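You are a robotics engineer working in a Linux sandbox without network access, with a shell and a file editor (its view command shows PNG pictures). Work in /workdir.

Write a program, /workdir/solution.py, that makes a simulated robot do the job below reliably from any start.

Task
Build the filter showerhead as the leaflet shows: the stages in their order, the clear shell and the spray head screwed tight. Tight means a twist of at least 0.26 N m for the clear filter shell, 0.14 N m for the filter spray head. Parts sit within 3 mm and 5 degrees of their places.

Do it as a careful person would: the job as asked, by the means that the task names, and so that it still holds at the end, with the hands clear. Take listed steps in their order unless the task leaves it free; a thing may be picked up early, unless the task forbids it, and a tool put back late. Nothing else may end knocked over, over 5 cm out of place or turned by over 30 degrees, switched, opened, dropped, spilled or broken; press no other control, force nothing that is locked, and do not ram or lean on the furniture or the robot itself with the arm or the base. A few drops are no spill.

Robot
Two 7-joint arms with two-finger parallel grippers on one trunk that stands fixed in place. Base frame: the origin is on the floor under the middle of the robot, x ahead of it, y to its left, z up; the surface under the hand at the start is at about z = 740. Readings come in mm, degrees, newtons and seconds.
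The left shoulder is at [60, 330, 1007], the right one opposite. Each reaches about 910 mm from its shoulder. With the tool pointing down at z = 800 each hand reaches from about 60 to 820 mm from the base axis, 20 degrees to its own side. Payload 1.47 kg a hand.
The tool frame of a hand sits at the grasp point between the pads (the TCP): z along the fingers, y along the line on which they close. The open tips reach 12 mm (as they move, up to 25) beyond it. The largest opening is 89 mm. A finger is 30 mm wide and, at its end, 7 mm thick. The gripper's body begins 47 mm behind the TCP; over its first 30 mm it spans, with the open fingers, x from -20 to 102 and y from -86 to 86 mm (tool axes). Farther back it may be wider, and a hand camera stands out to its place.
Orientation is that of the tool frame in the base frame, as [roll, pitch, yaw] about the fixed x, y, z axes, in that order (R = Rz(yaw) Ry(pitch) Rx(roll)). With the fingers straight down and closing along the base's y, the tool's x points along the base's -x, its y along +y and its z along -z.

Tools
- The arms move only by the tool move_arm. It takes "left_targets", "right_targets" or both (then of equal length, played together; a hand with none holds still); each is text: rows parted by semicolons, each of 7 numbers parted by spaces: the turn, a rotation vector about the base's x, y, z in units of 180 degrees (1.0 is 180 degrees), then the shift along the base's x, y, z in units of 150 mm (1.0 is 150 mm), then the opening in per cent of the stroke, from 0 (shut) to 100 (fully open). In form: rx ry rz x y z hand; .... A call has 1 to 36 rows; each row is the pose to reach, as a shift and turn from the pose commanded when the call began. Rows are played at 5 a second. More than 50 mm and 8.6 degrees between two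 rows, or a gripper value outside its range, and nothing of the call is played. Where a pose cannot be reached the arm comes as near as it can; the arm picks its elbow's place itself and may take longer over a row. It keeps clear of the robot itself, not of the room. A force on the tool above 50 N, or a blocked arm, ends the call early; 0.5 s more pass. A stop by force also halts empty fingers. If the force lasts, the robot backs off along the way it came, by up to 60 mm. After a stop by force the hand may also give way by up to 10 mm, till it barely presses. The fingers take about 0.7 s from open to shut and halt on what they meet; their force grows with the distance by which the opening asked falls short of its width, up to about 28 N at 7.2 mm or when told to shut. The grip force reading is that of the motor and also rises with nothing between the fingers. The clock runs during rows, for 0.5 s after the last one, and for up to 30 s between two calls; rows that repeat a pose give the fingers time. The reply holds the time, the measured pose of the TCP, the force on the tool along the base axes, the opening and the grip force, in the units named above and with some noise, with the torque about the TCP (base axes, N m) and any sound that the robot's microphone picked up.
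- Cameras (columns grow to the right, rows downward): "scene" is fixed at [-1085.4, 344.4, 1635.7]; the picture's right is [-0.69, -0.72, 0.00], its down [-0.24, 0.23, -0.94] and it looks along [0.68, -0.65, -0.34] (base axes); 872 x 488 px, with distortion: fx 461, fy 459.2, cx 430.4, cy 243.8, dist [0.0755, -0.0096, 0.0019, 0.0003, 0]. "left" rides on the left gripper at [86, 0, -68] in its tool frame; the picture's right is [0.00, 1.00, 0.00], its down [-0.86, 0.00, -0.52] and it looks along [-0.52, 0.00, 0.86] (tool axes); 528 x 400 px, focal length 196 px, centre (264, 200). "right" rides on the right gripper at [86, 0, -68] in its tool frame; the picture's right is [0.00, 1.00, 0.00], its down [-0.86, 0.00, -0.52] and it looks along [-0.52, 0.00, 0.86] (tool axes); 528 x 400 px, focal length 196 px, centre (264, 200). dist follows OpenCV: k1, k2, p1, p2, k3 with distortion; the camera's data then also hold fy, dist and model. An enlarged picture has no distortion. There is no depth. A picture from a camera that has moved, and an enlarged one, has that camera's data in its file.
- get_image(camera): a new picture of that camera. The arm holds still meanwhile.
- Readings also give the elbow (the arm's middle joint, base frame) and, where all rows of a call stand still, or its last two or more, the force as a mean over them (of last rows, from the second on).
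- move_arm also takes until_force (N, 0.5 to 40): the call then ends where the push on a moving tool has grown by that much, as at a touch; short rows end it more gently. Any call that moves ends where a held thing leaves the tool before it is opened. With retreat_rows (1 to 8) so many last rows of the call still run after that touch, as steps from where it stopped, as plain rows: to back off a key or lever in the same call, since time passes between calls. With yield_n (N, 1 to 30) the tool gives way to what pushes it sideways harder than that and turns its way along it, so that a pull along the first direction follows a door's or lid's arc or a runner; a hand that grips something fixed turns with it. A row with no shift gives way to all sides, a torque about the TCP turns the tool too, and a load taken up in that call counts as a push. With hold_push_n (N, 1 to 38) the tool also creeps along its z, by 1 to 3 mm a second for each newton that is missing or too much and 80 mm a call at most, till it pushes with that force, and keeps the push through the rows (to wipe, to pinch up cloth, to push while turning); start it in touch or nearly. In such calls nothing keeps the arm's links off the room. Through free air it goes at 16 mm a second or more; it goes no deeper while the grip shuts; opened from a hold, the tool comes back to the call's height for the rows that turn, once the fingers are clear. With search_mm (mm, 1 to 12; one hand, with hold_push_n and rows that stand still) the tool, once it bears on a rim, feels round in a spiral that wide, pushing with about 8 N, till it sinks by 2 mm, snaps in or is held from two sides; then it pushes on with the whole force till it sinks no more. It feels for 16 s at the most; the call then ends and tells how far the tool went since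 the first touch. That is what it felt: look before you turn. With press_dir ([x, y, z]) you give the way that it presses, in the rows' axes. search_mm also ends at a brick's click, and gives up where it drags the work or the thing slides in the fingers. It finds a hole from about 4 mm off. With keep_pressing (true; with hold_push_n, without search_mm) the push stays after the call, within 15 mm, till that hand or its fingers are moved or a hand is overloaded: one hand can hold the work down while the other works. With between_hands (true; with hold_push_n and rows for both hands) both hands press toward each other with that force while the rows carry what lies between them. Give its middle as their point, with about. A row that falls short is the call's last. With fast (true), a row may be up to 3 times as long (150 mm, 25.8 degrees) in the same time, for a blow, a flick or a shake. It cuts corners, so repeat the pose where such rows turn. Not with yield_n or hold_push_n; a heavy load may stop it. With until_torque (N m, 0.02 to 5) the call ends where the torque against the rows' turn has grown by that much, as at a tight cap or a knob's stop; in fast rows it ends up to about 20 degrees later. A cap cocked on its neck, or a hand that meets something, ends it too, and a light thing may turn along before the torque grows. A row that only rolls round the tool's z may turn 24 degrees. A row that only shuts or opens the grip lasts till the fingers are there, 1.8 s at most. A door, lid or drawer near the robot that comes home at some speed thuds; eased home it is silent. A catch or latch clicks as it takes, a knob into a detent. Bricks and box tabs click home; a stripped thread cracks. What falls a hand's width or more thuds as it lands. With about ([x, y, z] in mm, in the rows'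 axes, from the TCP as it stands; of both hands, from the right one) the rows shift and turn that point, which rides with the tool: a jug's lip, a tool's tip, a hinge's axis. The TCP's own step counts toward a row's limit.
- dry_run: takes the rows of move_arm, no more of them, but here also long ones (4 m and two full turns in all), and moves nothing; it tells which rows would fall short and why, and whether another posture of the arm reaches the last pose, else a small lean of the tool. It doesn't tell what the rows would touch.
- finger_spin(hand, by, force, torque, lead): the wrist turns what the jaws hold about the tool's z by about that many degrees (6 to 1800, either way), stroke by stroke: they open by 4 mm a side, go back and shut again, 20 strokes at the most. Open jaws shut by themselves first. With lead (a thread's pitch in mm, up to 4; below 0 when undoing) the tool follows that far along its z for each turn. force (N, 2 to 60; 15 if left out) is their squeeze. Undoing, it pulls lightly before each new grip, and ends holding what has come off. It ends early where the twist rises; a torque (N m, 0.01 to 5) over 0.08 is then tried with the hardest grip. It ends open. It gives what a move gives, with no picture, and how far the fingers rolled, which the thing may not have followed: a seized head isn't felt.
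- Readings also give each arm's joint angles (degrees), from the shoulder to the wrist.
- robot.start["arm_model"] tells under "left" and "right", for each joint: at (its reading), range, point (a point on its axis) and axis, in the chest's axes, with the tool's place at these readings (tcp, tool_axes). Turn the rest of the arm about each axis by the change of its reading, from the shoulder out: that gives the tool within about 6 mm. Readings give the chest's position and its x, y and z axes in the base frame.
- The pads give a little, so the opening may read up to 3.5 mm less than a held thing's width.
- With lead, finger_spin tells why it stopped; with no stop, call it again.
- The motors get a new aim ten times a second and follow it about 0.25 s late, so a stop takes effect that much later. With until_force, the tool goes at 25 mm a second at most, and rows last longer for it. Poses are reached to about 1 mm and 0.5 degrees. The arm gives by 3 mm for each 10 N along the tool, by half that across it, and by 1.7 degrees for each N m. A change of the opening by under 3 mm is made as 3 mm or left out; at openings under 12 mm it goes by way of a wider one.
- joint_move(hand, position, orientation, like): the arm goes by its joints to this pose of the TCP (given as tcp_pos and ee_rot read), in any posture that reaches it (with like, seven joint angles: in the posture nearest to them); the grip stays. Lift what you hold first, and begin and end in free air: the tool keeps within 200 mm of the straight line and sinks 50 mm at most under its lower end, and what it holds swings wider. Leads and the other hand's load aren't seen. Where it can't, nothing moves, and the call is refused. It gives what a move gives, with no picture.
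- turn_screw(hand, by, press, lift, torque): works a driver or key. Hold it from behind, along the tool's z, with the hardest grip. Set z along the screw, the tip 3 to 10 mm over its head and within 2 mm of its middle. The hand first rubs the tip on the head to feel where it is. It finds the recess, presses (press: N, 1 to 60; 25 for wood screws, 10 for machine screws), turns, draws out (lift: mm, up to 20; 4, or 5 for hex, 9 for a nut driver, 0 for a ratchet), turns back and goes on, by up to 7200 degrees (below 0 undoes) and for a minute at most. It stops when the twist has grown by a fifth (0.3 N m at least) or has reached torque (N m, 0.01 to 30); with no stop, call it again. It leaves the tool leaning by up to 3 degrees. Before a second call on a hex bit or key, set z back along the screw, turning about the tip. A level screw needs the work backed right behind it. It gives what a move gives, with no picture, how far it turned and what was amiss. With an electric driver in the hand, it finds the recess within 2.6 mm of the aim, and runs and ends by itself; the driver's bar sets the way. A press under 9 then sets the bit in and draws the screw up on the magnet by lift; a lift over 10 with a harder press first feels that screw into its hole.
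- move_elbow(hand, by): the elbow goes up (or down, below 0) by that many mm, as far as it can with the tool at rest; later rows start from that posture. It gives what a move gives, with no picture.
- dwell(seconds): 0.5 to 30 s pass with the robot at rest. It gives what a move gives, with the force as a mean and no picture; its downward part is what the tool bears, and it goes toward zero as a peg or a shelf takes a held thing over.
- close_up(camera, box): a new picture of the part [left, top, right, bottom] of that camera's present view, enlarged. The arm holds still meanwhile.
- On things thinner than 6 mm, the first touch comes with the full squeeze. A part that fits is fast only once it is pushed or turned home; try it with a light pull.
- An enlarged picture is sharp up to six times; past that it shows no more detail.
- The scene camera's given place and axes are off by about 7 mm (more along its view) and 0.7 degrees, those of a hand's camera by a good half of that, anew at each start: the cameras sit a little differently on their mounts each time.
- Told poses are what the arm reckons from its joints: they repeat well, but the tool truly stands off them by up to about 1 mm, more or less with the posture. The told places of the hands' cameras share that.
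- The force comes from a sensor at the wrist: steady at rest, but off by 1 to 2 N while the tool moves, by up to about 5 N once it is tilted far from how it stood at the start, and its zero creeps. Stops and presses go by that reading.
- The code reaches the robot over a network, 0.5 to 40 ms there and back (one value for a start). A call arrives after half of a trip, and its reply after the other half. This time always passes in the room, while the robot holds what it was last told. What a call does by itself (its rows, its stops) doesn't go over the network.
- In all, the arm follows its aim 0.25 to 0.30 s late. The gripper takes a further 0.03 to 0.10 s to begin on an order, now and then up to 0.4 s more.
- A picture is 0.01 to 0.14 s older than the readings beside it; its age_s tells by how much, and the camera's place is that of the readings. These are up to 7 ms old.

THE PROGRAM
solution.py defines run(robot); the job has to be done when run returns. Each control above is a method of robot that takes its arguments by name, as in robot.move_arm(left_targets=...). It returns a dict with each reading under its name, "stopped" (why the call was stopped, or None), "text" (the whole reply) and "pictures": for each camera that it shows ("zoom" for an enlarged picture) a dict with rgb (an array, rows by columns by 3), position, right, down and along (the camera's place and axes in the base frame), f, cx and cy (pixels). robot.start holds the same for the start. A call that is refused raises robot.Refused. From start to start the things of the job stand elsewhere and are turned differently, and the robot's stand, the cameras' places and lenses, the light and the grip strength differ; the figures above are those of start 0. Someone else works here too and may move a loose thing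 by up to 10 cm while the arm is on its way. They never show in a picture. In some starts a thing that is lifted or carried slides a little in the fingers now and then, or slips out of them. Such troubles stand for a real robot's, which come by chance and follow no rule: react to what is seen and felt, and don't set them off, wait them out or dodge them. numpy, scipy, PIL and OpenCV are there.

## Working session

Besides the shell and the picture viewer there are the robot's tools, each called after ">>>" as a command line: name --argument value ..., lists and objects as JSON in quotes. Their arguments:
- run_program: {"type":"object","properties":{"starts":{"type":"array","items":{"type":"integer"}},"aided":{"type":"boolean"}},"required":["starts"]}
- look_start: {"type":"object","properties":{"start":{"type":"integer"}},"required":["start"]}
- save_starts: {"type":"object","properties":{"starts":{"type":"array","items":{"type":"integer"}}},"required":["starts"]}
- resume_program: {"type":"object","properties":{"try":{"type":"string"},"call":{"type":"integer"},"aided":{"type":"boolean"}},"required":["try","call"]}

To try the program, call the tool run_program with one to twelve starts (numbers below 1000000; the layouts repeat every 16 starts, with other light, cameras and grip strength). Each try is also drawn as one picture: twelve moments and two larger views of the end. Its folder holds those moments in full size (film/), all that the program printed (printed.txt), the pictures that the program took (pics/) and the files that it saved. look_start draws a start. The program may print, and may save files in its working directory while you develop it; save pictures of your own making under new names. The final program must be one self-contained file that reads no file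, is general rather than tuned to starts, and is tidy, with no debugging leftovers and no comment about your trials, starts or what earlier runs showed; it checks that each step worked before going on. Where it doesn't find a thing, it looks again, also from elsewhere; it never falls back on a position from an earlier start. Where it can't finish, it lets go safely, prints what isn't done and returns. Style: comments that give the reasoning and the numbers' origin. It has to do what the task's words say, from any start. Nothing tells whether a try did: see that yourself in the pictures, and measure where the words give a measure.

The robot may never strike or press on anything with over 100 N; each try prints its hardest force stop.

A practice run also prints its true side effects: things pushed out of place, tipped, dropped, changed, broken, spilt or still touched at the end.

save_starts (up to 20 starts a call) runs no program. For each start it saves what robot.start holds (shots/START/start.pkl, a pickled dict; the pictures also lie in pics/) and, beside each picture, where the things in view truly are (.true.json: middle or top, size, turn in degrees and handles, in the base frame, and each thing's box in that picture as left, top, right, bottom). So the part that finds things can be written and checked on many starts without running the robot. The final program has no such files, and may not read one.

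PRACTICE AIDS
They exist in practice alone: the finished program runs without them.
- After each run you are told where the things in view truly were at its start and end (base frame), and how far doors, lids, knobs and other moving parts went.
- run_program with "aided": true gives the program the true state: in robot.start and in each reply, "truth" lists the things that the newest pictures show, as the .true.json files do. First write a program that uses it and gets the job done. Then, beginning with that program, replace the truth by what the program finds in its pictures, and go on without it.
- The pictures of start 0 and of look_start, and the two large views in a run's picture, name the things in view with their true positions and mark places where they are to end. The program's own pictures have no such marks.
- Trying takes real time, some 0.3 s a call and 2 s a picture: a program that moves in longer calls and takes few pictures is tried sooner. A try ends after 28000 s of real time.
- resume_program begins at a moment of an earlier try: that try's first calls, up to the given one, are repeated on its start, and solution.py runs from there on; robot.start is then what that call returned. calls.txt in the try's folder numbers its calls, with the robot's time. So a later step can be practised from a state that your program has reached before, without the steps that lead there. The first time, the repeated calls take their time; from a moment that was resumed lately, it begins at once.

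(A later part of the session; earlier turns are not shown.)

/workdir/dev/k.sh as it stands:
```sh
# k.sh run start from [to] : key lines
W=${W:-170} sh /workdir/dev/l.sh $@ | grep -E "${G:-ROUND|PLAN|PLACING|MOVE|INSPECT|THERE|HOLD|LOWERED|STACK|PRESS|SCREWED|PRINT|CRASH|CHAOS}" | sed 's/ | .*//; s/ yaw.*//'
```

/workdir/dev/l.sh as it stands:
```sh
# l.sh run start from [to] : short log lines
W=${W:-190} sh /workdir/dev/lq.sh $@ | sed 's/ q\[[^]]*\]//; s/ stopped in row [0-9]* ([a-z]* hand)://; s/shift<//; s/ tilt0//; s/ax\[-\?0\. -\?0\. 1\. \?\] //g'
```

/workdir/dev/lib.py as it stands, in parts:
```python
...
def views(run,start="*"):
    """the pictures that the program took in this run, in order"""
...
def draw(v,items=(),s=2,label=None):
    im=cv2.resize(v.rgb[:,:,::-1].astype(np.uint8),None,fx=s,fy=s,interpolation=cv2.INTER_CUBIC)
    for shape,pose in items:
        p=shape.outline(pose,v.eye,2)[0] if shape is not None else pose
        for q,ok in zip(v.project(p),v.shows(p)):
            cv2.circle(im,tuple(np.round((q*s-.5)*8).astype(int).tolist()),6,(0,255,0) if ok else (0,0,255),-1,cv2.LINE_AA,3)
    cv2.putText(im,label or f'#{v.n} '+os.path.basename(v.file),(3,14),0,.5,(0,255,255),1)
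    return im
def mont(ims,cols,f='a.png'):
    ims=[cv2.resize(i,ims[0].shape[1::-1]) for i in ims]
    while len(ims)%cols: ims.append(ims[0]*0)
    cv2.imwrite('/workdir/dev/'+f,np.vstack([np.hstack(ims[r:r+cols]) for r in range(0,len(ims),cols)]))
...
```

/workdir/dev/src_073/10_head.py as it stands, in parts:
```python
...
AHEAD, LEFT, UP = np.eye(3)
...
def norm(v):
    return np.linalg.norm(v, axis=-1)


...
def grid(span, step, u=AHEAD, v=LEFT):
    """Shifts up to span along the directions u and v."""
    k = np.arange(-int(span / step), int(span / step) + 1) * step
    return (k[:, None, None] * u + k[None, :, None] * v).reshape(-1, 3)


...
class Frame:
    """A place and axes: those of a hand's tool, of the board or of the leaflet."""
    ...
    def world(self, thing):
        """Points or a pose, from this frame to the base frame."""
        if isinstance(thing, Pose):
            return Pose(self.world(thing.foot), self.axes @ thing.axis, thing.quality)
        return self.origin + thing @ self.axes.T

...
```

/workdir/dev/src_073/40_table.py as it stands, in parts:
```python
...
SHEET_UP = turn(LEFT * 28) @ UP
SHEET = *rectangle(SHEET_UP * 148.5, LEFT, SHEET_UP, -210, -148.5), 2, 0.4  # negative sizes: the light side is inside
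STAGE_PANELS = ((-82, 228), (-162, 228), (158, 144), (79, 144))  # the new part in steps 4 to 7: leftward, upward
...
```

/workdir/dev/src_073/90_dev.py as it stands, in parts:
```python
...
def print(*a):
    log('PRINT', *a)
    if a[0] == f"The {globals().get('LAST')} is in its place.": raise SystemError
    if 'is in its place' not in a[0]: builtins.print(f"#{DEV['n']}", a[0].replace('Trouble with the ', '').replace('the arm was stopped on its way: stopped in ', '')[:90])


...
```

>>> run_program --starts '[200,201,202,203,204,205,206,207,208,209,210,211]' --aided false

```text
start 200: the program ran to its end; ended at 868 s after 486 calls; force stops 0; side effects: none; picture: runs/073_start200/film.png
truly, at the start (base frame, mm): shower filter base middle [419.0, -40.0, 809.0], turned -90.0 degrees; filter housing seal middle [309.0, 84.0, 757.0], turned -90.0 degrees; steel filter screen middle [309.0, 175.0, 758.0], turned -90.0 degrees; cotton filter stage middle [309.0, -337.0, 747.0], turned -146.0 degrees; copper filter stage middle [536.0, 290.0, 747.0], turned -147.0 degrees; carbon filter stage middle [390.0, -198.0, 755.0], turned 32.0 degrees; mineral filter stage middle [412.0, 252.0, 747.0], turned -63.0 degrees; steel filter screen middle [309.0, -255.0, 758.0], turned -90.0 degrees; flow restrictor middle [364.0, -36.0, 757.0], turned 120.0 degrees; clear filter shell middle [505.0, -50.0, 776.0], turned -70.0 degrees; filter spray head middle [486.0, 56.0, 780.0], turned -35.0 degrees; brown work board middle [394.0, -40.0, 752.0], turned -90.0 degrees; shower filter leaflet middle [719.0, -95.0, 873.0], turned -98.0 degrees
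truly, at the end (base frame, mm): shower filter base middle [419.0, -40.0, 809.0], turned -93.0 degrees; filter housing seal middle [420.0, -40.0, 780.0], turned -15.0 degrees; steel filter screen middle [419.0, -40.0, 794.0], turned -123.0 degrees; cotton filter stage middle [419.0, -40.0, 803.0], turned 179.0 degrees; copper filter stage middle [419.0, -40.0, 817.0], turned -150.0 degrees; carbon filter stage middle [420.0, -40.0, 831.0], turned 28.0 degrees; mineral filter stage middle [419.0, -40.0, 845.0], turned -71.0 degrees; steel filter screen middle [419.0, -40.0, 854.0], turned -93.0 degrees; flow restrictor middle [419.0, -40.0, 895.0], turned 27.0 degrees; clear filter shell middle [419.0, -40.0, 837.0], turned 92.0 degrees; filter spray head middle [419.0, -40.0, 916.0], turned -47.0 degrees
truly, parts that move: heated towel rail switch slides from 0 (shut) to 13 (open) mm: 0 at the start, 0 to 0 on the way, 0 at the end
#378 The shell is tightened with 0.51 N m.
#482 The spray head is tightened with 0.26 N m.
#484 The showerhead is built.
486 calls 112 pictures 1326 s, cpu 67

start 201: the program ran to its end; ended at 942 s after 558 calls; force stops 0; side effects: none; picture: runs/073_start201/film.png
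truly, at the start (base frame, mm): shower filter base middle [392.0, 34.0, 809.0], turned 56.0 degrees; filter housing seal middle [436.0, 175.0, 757.0], turned -88.0 degrees; steel filter screen middle [433.0, 266.0, 758.0], turned -88.0 degrees; cotton filter stage middle [533.0, -188.0, 755.0], turned -29.0 degrees; copper filter stage middle [704.0, 344.0, 747.0], turned 119.0 degrees; carbon filter stage middle [479.0, -19.0, 755.0], turned -76.0 degrees; mineral filter stage middle [554.0, 353.0, 747.0], turned -99.0 degrees; steel filter screen middle [448.0, -164.0, 758.0], turned -88.0 degrees; flow restrictor middle [481.0, -68.0, 757.0], turned 71.0 degrees; clear filter shell middle [646.0, 4.0, 776.0], turned 120.0 degrees; filter spray head middle [654.0, 175.0, 780.0], turned -21.0 degrees; brown work board middle [526.0, 53.0, 752.0], turned -88.0 degrees
truly, at the end (base frame, mm): shower filter base middle [551.0, 54.0, 809.0], turned 29.0 degrees; filter housing seal middle [551.0, 54.0, 780.0], turned -91.0 degrees; steel filter screen middle [550.0, 54.0, 854.0], turned -92.0 degrees; cotton filter stage middle [551.0, 54.0, 831.0], turned -4.0 degrees; copper filter stage middle [551.0, 54.0, 817.0], turned 108.0 degrees; carbon filter stage middle [551.0, 54.0, 803.0], turned -67.0 degrees; mineral filter stage middle [550.0, 54.0, 845.0], turned -109.0 degrees; steel filter screen middle [550.0, 55.0, 794.0], turned -89.0 degrees; flow restrictor middle [551.0, 54.0, 895.0], turned 69.0 degrees; clear filter shell middle [551.0, 54.0, 837.0], turned -90.0 degrees; filter spray head middle [551.0, 54.0, 916.0], turned -24.0 degrees
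truly, parts that move: heated towel rail switch slides from 0 (shut) to 13 (open) mm: 0 at the start, 0 to 0 on the way, 0 at the end
#448 The shell is tightened with 0.54 N m.
#554 The spray head is tightened with 0.35 N m.
#556 The showerhead is built.
558 calls 125 pictures 1526 s, cpu 75

start 202: the program ran to its end; ended at 894 s after 532 calls; force stops 0; side effects: none; picture: runs/073_start202/film.png
truly, at the start (base frame, mm): shower filter base middle [505.0, -43.0, 809.0], turned -83.0 degrees; filter housing seal middle [409.0, 184.0, 757.0], turned -90.0 degrees; steel filter screen middle [409.0, 275.0, 758.0], turned -90.0 degrees; cotton filter stage middle [485.0, -213.0, 753.0], turned 39.0 degrees; copper filter stage middle [624.0, 266.0, 755.0], turned -17.0 degrees; carbon filter stage middle [373.0, -79.0, 755.0], turned -25.0 degrees; mineral filter stage middle [499.0, 334.0, 753.0], turned 104.0 degrees; steel filter screen middle [409.0, -155.0, 758.0], turned -90.0 degrees; flow restrictor middle [396.0, -23.0, 757.0], turned 153.0 degrees; clear filter shell middle [627.0, 44.0, 776.0], turned 65.0 degrees; filter spray head middle [642.0, 362.0, 772.0], turned -166.0 degrees; brown work board middle [494.0, 60.0, 752.0], turned -90.0 degrees
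truly, at the end (base frame, mm): shower filter base middle [519.0, 60.0, 809.0], turned -93.0 degrees; filter housing seal middle [520.0, 60.0, 780.0], turned -93.0 degrees; steel filter screen middle [519.0, 60.0, 854.0], turned -92.0 degrees; cotton filter stage middle [519.0, 60.0, 803.0], turned 38.0 degrees; copper filter stage middle [520.0, 59.0, 817.0], turned -19.0 degrees; carbon filter stage middle [519.0, 60.0, 831.0], turned -24.0 degrees; mineral filter stage middle [519.0, 60.0, 845.0], turned -71.0 degrees; steel filter screen middle [519.0, 60.0, 794.0], turned -91.0 degrees; flow restrictor middle [520.0, 59.0, 895.0], turned 152.0 degrees; clear filter shell middle [519.0, 60.0, 837.0], turned -116.0 degrees; filter spray head middle [519.0, 60.0, 916.0], turned -168.0 degrees
truly, parts that move: heated towel rail switch slides from 0 (shut) to 13 (open) mm: 0 at the start, 0 to 0 on the way, 0 at the end
#306 mineral stage: it is no longer between the fingers.
#428 The shell is tightened with 0.69 N m.
#528 The spray head is tightened with 0.28 N m.
#530 The showerhead is built.
532 calls 126 pictures 1384 s, cpu 68

start 203: the program ran to its end; ended at 960 s after 572 calls; force stops 0; side effects: none; picture: runs/073_start203/film.png
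truly, at the start (base frame, mm): shower filter base middle [294.0, -84.0, 809.0], turned -26.0 degrees; filter housing seal middle [359.0, 85.0, 757.0], turned -90.0 degrees; steel filter screen middle [359.0, 175.0, 758.0], turned -90.0 degrees; cotton filter stage middle [512.0, -214.0, 755.0], turned 38.0 degrees; copper filter stage middle [502.0, 284.0, 747.0], turned -125.0 degrees; carbon filter stage middle [287.0, 75.0, 755.0], turned 104.0 degrees; mineral filter stage middle [475.0, 104.0, 755.0], turned 76.0 degrees; steel filter screen middle [359.0, -255.0, 758.0], turned -90.0 degrees; flow restrictor middle [325.0, -24.0, 757.0], turned -178.0 degrees; clear filter shell middle [546.0, -24.0, 776.0], turned 90.0 degrees; filter spray head middle [573.0, 65.0, 780.0], turned -178.0 degrees; brown work board middle [444.0, -40.0, 752.0], turned -90.0 degrees; shower filter leaflet middle [751.0, 8.0, 873.0], turned -91.0 degrees
truly, at the end (base frame, mm): shower filter base middle [469.0, -40.0, 809.0], turned -33.0 degrees; filter housing seal middle [470.0, -40.0, 780.0], turned -16.0 degrees; steel filter screen middle [469.0, -40.0, 794.0], turned -94.0 degrees; cotton filter stage middle [469.0, -39.0, 803.0], turned 34.0 degrees; copper filter stage middle [469.0, -40.0, 817.0], turned -129.0 degrees; carbon filter stage middle [469.0, -39.0, 831.0], turned 102.0 degrees; mineral filter stage middle [469.0, -39.0, 845.0], turned 42.0 degrees; steel filter screen middle [469.0, -39.0, 854.0], turned 69.0 degrees; flow restrictor middle [469.0, -40.0, 895.0], turned 180.0 degrees; clear filter shell middle [469.0, -40.0, 837.0], turned 91.0 degrees; filter spray head middle [469.0, -40.0, 916.0], turned 180.0 degrees
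truly, parts that move: heated towel rail switch slides from 0 (shut) to 13 (open) mm: 0 at the start, 0 to 0 on the way, 0 at the end
#455 The shell is tightened with 0.60 N m.
#568 The spray head is tightened with 0.36 N m.
#570 The showerhead is built.
572 calls 139 pictures 1418 s, cpu 79

start 204: the program ran to its end; ended at 1038 s after 600 calls; force stops 0; side effects: none; picture: runs/073_start204/film.png
truly, at the start (base frame, mm): shower filter base middle [491.0, -80.0, 809.0], turned 139.0 degrees; filter housing seal middle [499.0, 56.0, 757.0], turned -90.0 degrees; steel filter screen middle [498.0, 146.0, 758.0], turned -90.0 degrees; cotton filter stage middle [647.0, -387.0, 747.0], turned 178.0 degrees; copper filter stage middle [678.0, 118.0, 755.0], turned -147.0 degrees; carbon filter stage middle [436.0, -229.0, 755.0], turned -109.0 degrees; mineral filter stage middle [580.0, 47.0, 755.0], turned 83.0 degrees; steel filter screen middle [502.0, -284.0, 758.0], turned -90.0 degrees; flow restrictor middle [582.0, -162.0, 757.0], turned -112.0 degrees; clear filter shell middle [666.0, -115.0, 776.0], turned 41.0 degrees; filter spray head middle [705.0, -14.0, 780.0], turned 127.0 degrees; brown work board middle [585.0, -68.0, 752.0], turned -90.0 degrees
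truly, at the end (base frame, mm): shower filter base middle [610.0, -68.0, 809.0], turned 147.0 degrees; filter housing seal middle [610.0, -68.0, 780.0], turned -93.0 degrees; steel filter screen middle [610.0, -68.0, 854.0], turned -91.0 degrees; cotton filter stage middle [610.0, -68.0, 803.0], turned 154.0 degrees; copper filter stage middle [610.0, -68.0, 817.0], turned -160.0 degrees; carbon filter stage middle [610.0, -68.0, 831.0], turned -114.0 degrees; mineral filter stage middle [610.0, -68.0, 845.0], turned 81.0 degrees; steel filter screen middle [610.0, -68.0, 794.0], turned -93.0 degrees; clear filter shell middle [610.0, -68.0, 837.0], turned -81.0 degrees; filter spray head middle [610.0, -68.0, 916.0], turned 126.0 degrees
truly, parts that move: heated towel rail switch slides from 0 (shut) to 13 (open) mm: 0 at the start, 0 to 0 on the way, 0 at the end
#310 copper stage: it is no longer between the fingers.
#477 The shell is tightened with 0.56 N m.
#597 The spray head is tightened with 0.28 N m.
#599 The showerhead is built.
600 calls 131 pictures 1540 s, cpu 79

start 205: the program ran to its end; ended at 934 s after 542 calls; force stops 0; side effects: none; picture: runs/073_start205/film.png
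truly, at the start (base frame, mm): shower filter base middle [305.0, 77.0, 809.0], turned -93.0 degrees; filter housing seal middle [309.0, 185.0, 757.0], turned -90.0 degrees; steel filter screen middle [309.0, 275.0, 758.0], turned -90.0 degrees; cotton filter stage middle [508.0, -177.0, 755.0], turned -176.0 degrees; copper filter stage middle [526.0, 310.0, 755.0], turned -126.0 degrees; mineral filter stage middle [389.0, 290.0, 755.0], turned 120.0 degrees; steel filter screen middle [309.0, -155.0, 758.0], turned -90.0 degrees; clear filter shell middle [448.0, -43.0, 776.0], turned 165.0 degrees; filter spray head middle [465.0, 153.0, 780.0], turned -178.0 degrees; shower filter leaflet middle [682.0, -1.0, 873.0], turned -92.0 degrees; brown work board middle [394.0, 60.0, 752.0], turned -90.0 degrees
truly, at the end (base frame, mm): shower filter base middle [419.0, 60.0, 809.0], turned -93.0 degrees; filter housing seal middle [420.0, 61.0, 780.0], turned -107.0 degrees; steel filter screen middle [419.0, 61.0, 794.0], turned -77.0 degrees; cotton filter stage middle [420.0, 60.0, 803.0], turned 152.0 degrees; copper filter stage middle [420.0, 60.0, 817.0], turned -130.0 degrees; carbon filter stage middle [420.0, 60.0, 831.0], turned -93.0 degrees; mineral filter stage middle [420.0, 60.0, 845.0], turned 114.0 degrees; steel filter screen middle [420.0, 60.0, 854.0], turned -94.0 degrees; flow restrictor middle [419.0, 60.0, 895.0], turned -179.0 degrees; clear filter shell middle [419.0, 60.0, 837.0], turned -111.0 degrees; filter spray head middle [419.0, 60.0, 916.0], turned 30.0 degrees
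truly, parts that move: heated towel rail switch slides from 0 (shut) to 13 (open) mm: 0 at the start, 0 to 0 on the way, 0 at the end
#432 The shell is tightened with 0.52 N m.
#538 The spray head is tightened with 0.30 N m.
#540 The showerhead is built.
542 calls 124 pictures 1460 s, cpu 76

start 206: the program ran to its end; ended at 877 s after 531 calls; force stops 0; side effects: none; picture: runs/073_start206/film.png
truly, at the start (base frame, mm): shower filter base middle [456.0, -64.0, 809.0], turned -76.0 degrees; filter housing seal middle [403.0, 82.0, 757.0], turned -89.0 degrees; steel filter screen middle [401.0, 172.0, 758.0], turned -89.0 degrees; cotton filter stage middle [489.0, -276.0, 755.0], turned -3.0 degrees; copper filter stage middle [586.0, 233.0, 753.0], turned -115.0 degrees; carbon filter stage middle [341.0, -234.0, 755.0], turned 35.0 degrees; mineral filter stage middle [493.0, 94.0, 755.0], turned -89.0 degrees; steel filter screen middle [410.0, -258.0, 758.0], turned -89.0 degrees; flow restrictor middle [375.0, -48.0, 757.0], turned -89.0 degrees; clear filter shell middle [613.0, -147.0, 776.0], turned 121.0 degrees; filter spray head middle [615.0, 13.0, 780.0], turned -152.0 degrees; brown work board middle [491.0, -41.0, 752.0], turned -89.0 degrees; shower filter leaflet middle [812.0, -107.0, 873.0], turned -82.0 degrees
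truly, at the end (base frame, mm): shower filter base middle [516.0, -40.0, 809.0], turned -92.0 degrees; filter housing seal middle [516.0, -41.0, 780.0], turned -106.0 degrees; steel filter screen middle [515.0, -41.0, 794.0], turned -93.0 degrees; cotton filter stage middle [515.0, -40.0, 803.0], turned -24.0 degrees; copper filter stage middle [515.0, -40.0, 817.0], turned -116.0 degrees; carbon filter stage middle [515.0, -41.0, 831.0], turned 2.0 degrees; mineral filter stage middle [515.0, -40.0, 845.0], turned -67.0 degrees; steel filter screen middle [515.0, -40.0, 854.0], turned -81.0 degrees; flow restrictor middle [516.0, -40.0, 895.0], turned -74.0 degrees; clear filter shell middle [516.0, -40.0, 837.0], turned 63.0 degrees; filter spray head middle [516.0, -40.0, 916.0], turned -109.0 degrees
#411 The shell is tightened with 0.66 N m.
#527 The spray head is tightened with 0.33 N m.
#529 The showerhead is built.
531 calls 126 pictures 1370 s, cpu 67

start 207: the program ran to its end; ended at 947 s after 555 calls; force stops 0; side effects: none; picture: runs/073_start207/film.png
truly, at the start (base frame, mm): shower filter base middle [312.0, 15.0, 809.0], turned 27.0 degrees; filter housing seal middle [309.0, 134.0, 757.0], turned -90.0 degrees; steel filter screen middle [309.0, 225.0, 758.0], turned -90.0 degrees; cotton filter stage middle [339.0, -287.0, 747.0], turned -55.0 degrees; copper filter stage middle [485.0, 306.0, 747.0], turned -75.0 degrees; carbon filter stage middle [433.0, -125.0, 755.0], turned 142.0 degrees; mineral filter stage middle [392.0, 303.0, 747.0], turned -31.0 degrees; steel filter screen middle [309.0, -205.0, 758.0], turned -90.0 degrees; flow restrictor middle [256.0, -254.0, 757.0], turned 142.0 degrees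; clear filter shell middle [496.0, 42.0, 776.0], turned 146.0 degrees; filter spray head middle [482.0, 191.0, 780.0], turned -115.0 degrees; shower filter leaflet middle [695.0, 12.0, 873.0], turned -84.0 degrees; brown work board middle [394.0, 10.0, 752.0], turned -90.0 degrees
truly, at the end (base frame, mm): shower filter base middle [419.0, 10.0, 809.0], turned 27.0 degrees; filter housing seal middle [420.0, 10.0, 780.0], turned -107.0 degrees; steel filter screen middle [419.0, 10.0, 854.0], turned -96.0 degrees; cotton filter stage middle [419.0, 10.0, 803.0], turned -57.0 degrees; copper filter stage middle [419.0, 10.0, 817.0], turned 115.0 degrees; carbon filter stage middle [419.0, 10.0, 831.0], turned 170.0 degrees; mineral filter stage middle [419.0, 10.0, 845.0], turned -33.0 degrees; clear filter shell middle [419.0, 10.0, 837.0], turned -61.0 degrees; filter spray head middle [419.0, 10.0, 916.0], turned -118.0 degrees
#444 The shell is tightened with 0.49 N m.
#551 The spray head is tightened with 0.33 N m.
#553 The showerhead is built.
555 calls 124 pictures 1421 s, cpu 76

start 208: the program ran to its end; ended at 924 s after 554 calls; force stops 0; side effects: none; picture: runs/073_start208/film.png
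truly, at the start (base frame, mm): shower filter base middle [438.0, -185.0, 809.0], turned -15.0 degrees; filter housing seal middle [448.0, 34.0, 757.0], turned -89.0 degrees; steel filter screen middle [447.0, 124.0, 758.0], turned -89.0 degrees; cotton filter stage middle [646.0, -382.0, 747.0], turned 108.0 degrees; copper filter stage middle [664.0, 128.0, 755.0], turned 54.0 degrees; carbon filter stage middle [522.0, -179.0, 755.0], turned -167.0 degrees; mineral filter stage middle [576.0, 146.0, 755.0], turned -135.0 degrees; steel filter screen middle [453.0, -306.0, 758.0], turned -89.0 degrees; flow restrictor middle [386.0, -39.0, 757.0], turned -21.0 degrees; clear filter shell middle [607.0, -228.0, 776.0], turned -129.0 degrees; filter spray head middle [654.0, -2.0, 780.0], turned -99.0 degrees; brown work board middle [535.0, -89.0, 752.0], turned -89.0 degrees
truly, at the end (base frame, mm): shower filter base middle [560.0, -89.0, 809.0], turned -32.0 degrees; filter housing seal middle [561.0, -89.0, 780.0], turned -109.0 degrees; steel filter screen middle [560.0, -89.0, 854.0], turned -92.0 degrees; cotton filter stage middle [560.0, -89.0, 803.0], turned 109.0 degrees; copper filter stage middle [560.0, -89.0, 817.0], turned 51.0 degrees; carbon filter stage middle [560.0, -89.0, 831.0], turned 153.0 degrees; mineral filter stage middle [560.0, -89.0, 845.0], turned -139.0 degrees; flow restrictor middle [561.0, -89.0, 895.0], turned -20.0 degrees; clear filter shell middle [560.0, -89.0, 837.0], turned 62.0 degrees; filter spray head middle [560.0, -89.0, 916.0], turned -103.0 degrees
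truly, parts that move: heated towel rail switch slides from 0 (shut) to 13 (open) mm: 0 at the start, 0 to 0 on the way, 0 at the end
#440 The shell is tightened with 0.67 N m.
#551 The spray head is tightened with 0.36 N m.
#553 The showerhead is built.
554 calls 121 pictures 1411 s, cpu 64

start 209: the program ran to its end; ended at 910 s after 534 calls; force stops 0; side effects: none; picture: runs/073_start209/film.png
truly, at the start (base frame, mm): shower filter base middle [290.0, -61.0, 809.0], turned -109.0 degrees; filter housing seal middle [359.0, 134.0, 757.0], turned -90.0 degrees; steel filter screen middle [359.0, 225.0, 758.0], turned -90.0 degrees; cotton filter stage middle [530.0, -254.0, 755.0], turned -17.0 degrees; copper filter stage middle [560.0, 23.0, 755.0], turned 51.0 degrees; carbon filter stage middle [434.0, -77.0, 755.0], turned 95.0 degrees; mineral filter stage middle [415.0, 302.0, 747.0], turned -29.0 degrees; steel filter screen middle [359.0, -205.0, 758.0], turned -90.0 degrees; flow restrictor middle [298.0, 3.0, 757.0], turned -118.0 degrees; clear filter shell middle [523.0, -97.0, 776.0], turned -48.0 degrees; filter spray head middle [518.0, 167.0, 780.0], turned 16.0 degrees; brown work board middle [444.0, 10.0, 752.0], turned -90.0 degrees
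truly, at the end (base frame, mm): shower filter base middle [469.0, 10.0, 809.0], turned -93.0 degrees; filter housing seal middle [470.0, 10.0, 780.0], turned -109.0 degrees; steel filter screen middle [469.0, 10.0, 854.0], turned -96.0 degrees; cotton filter stage middle [470.0, 10.0, 803.0], turned -21.0 degrees; copper filter stage middle [469.0, 10.0, 817.0], turned 94.0 degrees; carbon filter stage middle [469.0, 10.0, 831.0], turned 166.0 degrees; mineral filter stage middle [469.0, 10.0, 845.0], turned -33.0 degrees; flow restrictor middle [470.0, 10.0, 895.0], turned -119.0 degrees; clear filter shell middle [469.0, 10.0, 837.0], turned 64.0 degrees; filter spray head middle [469.0, 10.0, 916.0], turned 14.0 degrees
#424 The shell is tightened with 0.54 N m.
#530 The spray head is tightened with 0.33 N m.
#532 The showerhead is built.
534 calls 125 pictures 1348 s, cpu 68

start 210: the program ran to its end; ended at 1026 s after 593 calls; force stops 0; side effects: none; picture: runs/073_start210/film.png
truly, at the start (base frame, mm): shower filter base middle [480.0, -146.0, 809.0], turned -80.0 degrees; filter housing seal middle [443.0, -18.0, 757.0], turned -92.0 degrees; steel filter screen middle [446.0, 73.0, 758.0], turned -92.0 degrees; cotton filter stage middle [674.0, -412.0, 754.0], turned -47.0 degrees; copper filter stage middle [605.0, 23.0, 755.0], turned -136.0 degrees; carbon filter stage middle [538.0, -240.0, 755.0], turned 88.0 degrees; mineral filter stage middle [514.0, 152.0, 747.0], turned 65.0 degrees; steel filter screen middle [434.0, -357.0, 758.0], turned -92.0 degrees; flow restrictor middle [476.0, -214.0, 757.0], turned -156.0 degrees; clear filter shell middle [648.0, -291.0, 775.0], turned 177.0 degrees; filter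 spray head middle [639.0, -203.0, 780.0], turned 4.0 degrees; brown work board middle [525.0, -145.0, 752.0], turned -92.0 degrees
truly, at the end (base frame, mm): shower filter base middle [550.0, -145.0, 809.0], turned -95.0 degrees; filter housing seal middle [551.0, -145.0, 780.0], turned -95.0 degrees; steel filter screen middle [551.0, -145.0, 794.0], turned -94.0 degrees; cotton filter stage middle [551.0, -145.0, 803.0], turned -86.0 degrees; copper filter stage middle [551.0, -145.0, 817.0], turned -138.0 degrees; carbon filter stage middle [550.0, -145.0, 831.0], turned 42.0 degrees; mineral filter stage middle [550.0, -145.0, 845.0], turned 65.0 degrees; steel filter screen middle [550.0, -145.0, 854.0], turned -93.0 degrees; clear filter shell middle [550.0, -145.0, 837.0], turned 76.0 degrees; filter spray head middle [550.0, -145.0, 916.0], turned 122.0 degrees
#477 The shell is tightened with 0.54 N m.
#590 The spray head is tightened with 0.29 N m.
#592 The showerhead is built.
593 calls 126 pictures 1556 s, cpu 73

start 211: the program ran to its end; ended at 885 s after 519 calls; force stops 0; side effects: none; picture: runs/073_start211/film.png
truly, at the start (base frame, mm): shower filter base middle [364.0, -72.0, 809.0], turned 13.0 degrees; filter housing seal middle [405.0, 139.0, 757.0], turned -91.0 degrees; steel filter screen middle [406.0, 230.0, 758.0], turned -90.0 degrees; cotton filter stage middle [623.0, -264.0, 752.0], turned -20.0 degrees; copper filter stage middle [633.0, -40.0, 755.0], turned 92.0 degrees; carbon filter stage middle [491.0, -67.0, 755.0], turned 36.0 degrees; mineral filter stage middle [516.0, 103.0, 755.0], turned -43.0 degrees; steel filter screen middle [402.0, -200.0, 758.0], turned -90.0 degrees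; flow restrictor middle [337.0, 39.0, 757.0], turned -106.0 degrees; clear filter shell middle [624.0, -130.0, 776.0], turned 90.0 degrees; filter spray head middle [656.0, 296.0, 772.0], turned 175.0 degrees; brown work board middle [489.0, 14.0, 752.0], turned -90.0 degrees; shower filter leaflet middle [820.0, 10.0, 873.0], turned -102.0 degrees
truly, at the end (base frame, mm): shower filter base middle [514.0, 14.0, 809.0], turned 26.0 degrees; filter housing seal middle [515.0, 13.0, 780.0], turned -82.0 degrees; steel filter screen middle [514.0, 14.0, 854.0], turned -125.0 degrees; cotton filter stage middle [514.0, 14.0, 803.0], turned -51.0 degrees; copper filter stage middle [514.0, 14.0, 817.0], turned 58.0 degrees; carbon filter stage middle [514.0, 14.0, 831.0], turned 0.0 degrees; mineral filter stage middle [514.0, 14.0, 845.0], turned -35.0 degrees; steel filter screen middle [514.0, 14.0, 794.0], turned -117.0 degrees; flow restrictor middle [514.0, 14.0, 895.0], turned -108.0 degrees; clear filter shell middle [514.0, 14.0, 837.0], turned -115.0 degrees; filter spray head middle [514.0, 14.0, 916.0], turned 173.0 degrees
#412 The shell is tightened with 0.53 N m.
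#515 The spray head is tightened with 0.35 N m.
#517 The showerhead is built.
519 calls 120 pictures 1360 s, cpu 67
```

```bash
cd /workdir; ls runs/073_start201/ runs/073_start201/pics | head -12;  G='panels|carbon|cotton|like' sh dev/k.sh 73 201 1 | grep -v still | head -50; grep -h panels runs/073*/log.txt
```

```text
runs/073_start201/:
calls.txt
film
film.png
log.txt
pics
printed.txt
solution.py
views.pkl

runs/073_start201/pics:
000_left.json
#7 panels [0.01 -0.03 -0.22] [0.14 -0.11 -0.43] [-0. 0. -0.01] [-0.02 0.03 -0.01]
#46 like 0.95 speckle 0.125
#48 like 0.98 speckle 0.413
#51 like 1.0 speckle 0.327
#53 like 0.93 speckle 0.027
#54 like 0.74 speckle 0.034
#57 like 1.0 speckle 0.133
#58 candidate carbon stage [478. -17.4 747.9] q0.85 -> [478.3 -18.6 747.9] q0.80 
#58 like 0.96 speckle 0.147
#59 like 1.0 speckle 0.227
#60 candidate cotton stage [531.1 -187.5 747.9] q0.93 -> [532.1 -188. 748. ] q0.93 
#60 like 1.0 speckle 0.068
#61 like 0.94 speckle 0.22
#62 like 1.0 speckle 0.14
#62 LATER carbon stage 25.0
#62 LATER cotton stage 20.0
#88 like 0.93 speckle 0.032
#246 PLAN carbon stage left 25 hold [0. 0. 26.3] ax[0. 0. -1.] q0.00 winding 75 gap 62.9
#248 INSPECT carbon stage [478.3 -18.6 747.9] q0.80 -> [479. -18.9 748.1] q0.93 
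#259 PLACING carbon stage 12 winding 90 fall 1.3
#263 HOLD carbon stage [551. 54. 890.1] q0.90 -> [551.4 54.1 890. ] q0.86
#266 LOWERED carbon stage short 0.1 
#270 STACK carbon stage [0.24 -0.04 0.56] [551.1 54. 796.4] ax[-0. 0.02 1. ] q0.82 True
#270 PRINT The carbon stage is in its place.
#309 PLAN cotton stage right 21 hold [0. 0. 26.3] ax[0. 0. -1.] q0.00 winding 120 gap 62.9
#311 INSPECT cotton stage [532.1 -188. 748. ] q0.93 -> [532.8 -188.7 747.8] q0.96 
#319 PLACING cotton stage 14 winding 90 fall 0.0
#323 HOLD cotton stage [551.9 53.6 889.9] q0.90 -> [551.8 53.3 890.2] ax[-0. -0.01 1. ] q0.85
#328 LOWERED cotton stage short -0.1 
#332 STACK cotton stage [0.09 1.07 0.66] [551.4 55.4 824.6] ax[0. -0.01 1. ] q0.97 True
#332 PRINT The cotton stage is in its place.
#7    panels [ 0.01 -0.03 -0.32] [ 0.4  -0.58 -0.84] [-0.01  0.02 -1.3 ] [-0.52  0.34 -0.64]
#7    panels [ 0.01 -0.03 -0.22] [ 0.14 -0.11 -0.43] [-0.    0.   -0.01] [-0.02  0.03 -0.01]
#7    panels [ 0.01 -0.03 -0.3 ] [ 0.41 -0.58 -0.8 ] [-0.01  0.02 -1.22] [-0.48  0.32 -0.59]
#7    panels [ 0.   -0.03 -0.19] [ 0.39 -0.54 -0.74] [-0.01  0.02 -1.33] [-0.45  0.3  -0.6 ]
#7    panels [ 0.   -0.03 -0.34] [ 0.4  -0.55 -0.82] [-0.01  0.03 -1.23] [-0.48  0.33 -0.59]
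#7    panels [ 0.01 -0.03 -0.39] [ 0.39 -0.51 -0.86] [-0.01  0.03 -1.29] [-0.51  0.35 -0.69]
#7    panels [ 0.   -0.02 -0.3 ] [ 0.4  -0.57 -0.84] [-0.01  0.03 -1.28] [-0.52  0.34 -0.67]
#7    panels [ 0.01 -0.02 -0.33] [ 0.39 -0.55 -0.86] [-0.01  0.03 -1.27] [-0.51  0.36 -0.74]
#7    panels [ 0.   -0.03 -0.31] [ 0.41 -0.56 -0.8 ] [-0.01  0.01 -1.23] [-0.48  0.32 -0.62]
#7    panels [ 0.   -0.02 -0.23] [ 0.41 -0.57 -0.83] [-0.01  0.04 -1.34] [-0.52  0.36 -0.76]
#7    panels [ 0.01 -0.02 -0.21] [ 0.4  -0.57 -0.84] [-0.01  0.03 -1.32] [-0.48  0.31 -0.55]
#7    panels [-0.   -0.02 -0.13] [ 0.39 -0.56 -0.78] [-0.02  0.04 -1.32] [-0.5   0.32 -0.57]
```

```bash
cd /workdir/dev; grep -h -B1 panels ../runs/073*/log.txt ../runs/06[36]*/log.txt ../runs/05[24]*/log.txt ../runs/049*/log.txt | grep -v '^--' | paste - - | python -c "
import sys,re,numpy as np
P=np.array([(0, 0, -0.3),(0.4, -0.57, -0.8),(0, 0, -1.3),(-0.5, 0.35, -0.7)])
n=0
for l in sys.stdin:
    a=np.array([x.split() for x in re.findall(r'\[(.*?)\]',l)],float); n+=1
    e=np.linalg.norm(a[1:]-P,axis=1); sh=float(l.split('\t')[0].split()[-1])
    if e.max()>.2 or sh<.65: print(n,l.split('\t')[0],e.round(2))
print(n)"; cat > t42.py <<'E'
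from lib import *
ims=[]
for s in (201,211):
    V=views(73,s); v=[v for v in V if v.n==7][0]; L=Frame(*V[5].info['leaflet'])
    pts=np.concatenate([L.world(SHEET[0])]+[L.world(LEFT*u+SHEET_UP*w+grid(6,3,LEFT*2,SHEET_UP)) for u,w in STAGE_PANELS])
    ims.append(draw(v,[(None,pts)],s=1.5))
mont(ims,2)
E
python t42.py
```

```text
2 #7    frame [764.3 -21.1 740. ] -7.15 56 0.57 [0.09 0.65 1.29 0.9 ]
6 #7    frame [595.6   5.5 740. ] -2.26 64 0.61 [0.1  0.09 0.03 0.01]
11 #7    frame [ 773.4 -171.1  740. ] -7.6 64 0.62 [0.09 0.04 0.04 0.16]
15 #7    frame [ 765.6 -177.8  740. ] -8.65 64 0.59 [0.04 0.05 0.28 0.09]
22 #7    frame [591.1   5.6 740. ] -2.29 64 0.69 [0.1  0.03 0.19 0.25]
41 #7    frame [756.7   3.3 740. ] -3.82 64 0.64 [0.04 0.05 0.05 0.06]
59 #7    frame [764.4 -39.9 740. ] 9.69 64 0.61 [0.07 0.12 0.06 0.14]
63 #7    frame [647.7 -94.4 740. ] -2.08 64 0.77 [0.13 0.06 0.21 0.28]
66 #7    frame [733.3  71.2 740. ] 1.04 64 0.67 [0.08 0.23 0.1  0.16]
68 #7    frame [589.9   1.1 740. ] -1.56 64 0.77 [0.09 0.06 0.33 0.27]
69 #7    frame [ 724.5 -117.8  740. ] 7.95 64 0.64 [0.06 0.13 0.18 0.07]
70 #7    frame [604.5   8.9 740. ] 5.9 64 0.7 [0.04 0.05 0.09 0.24]
70
```

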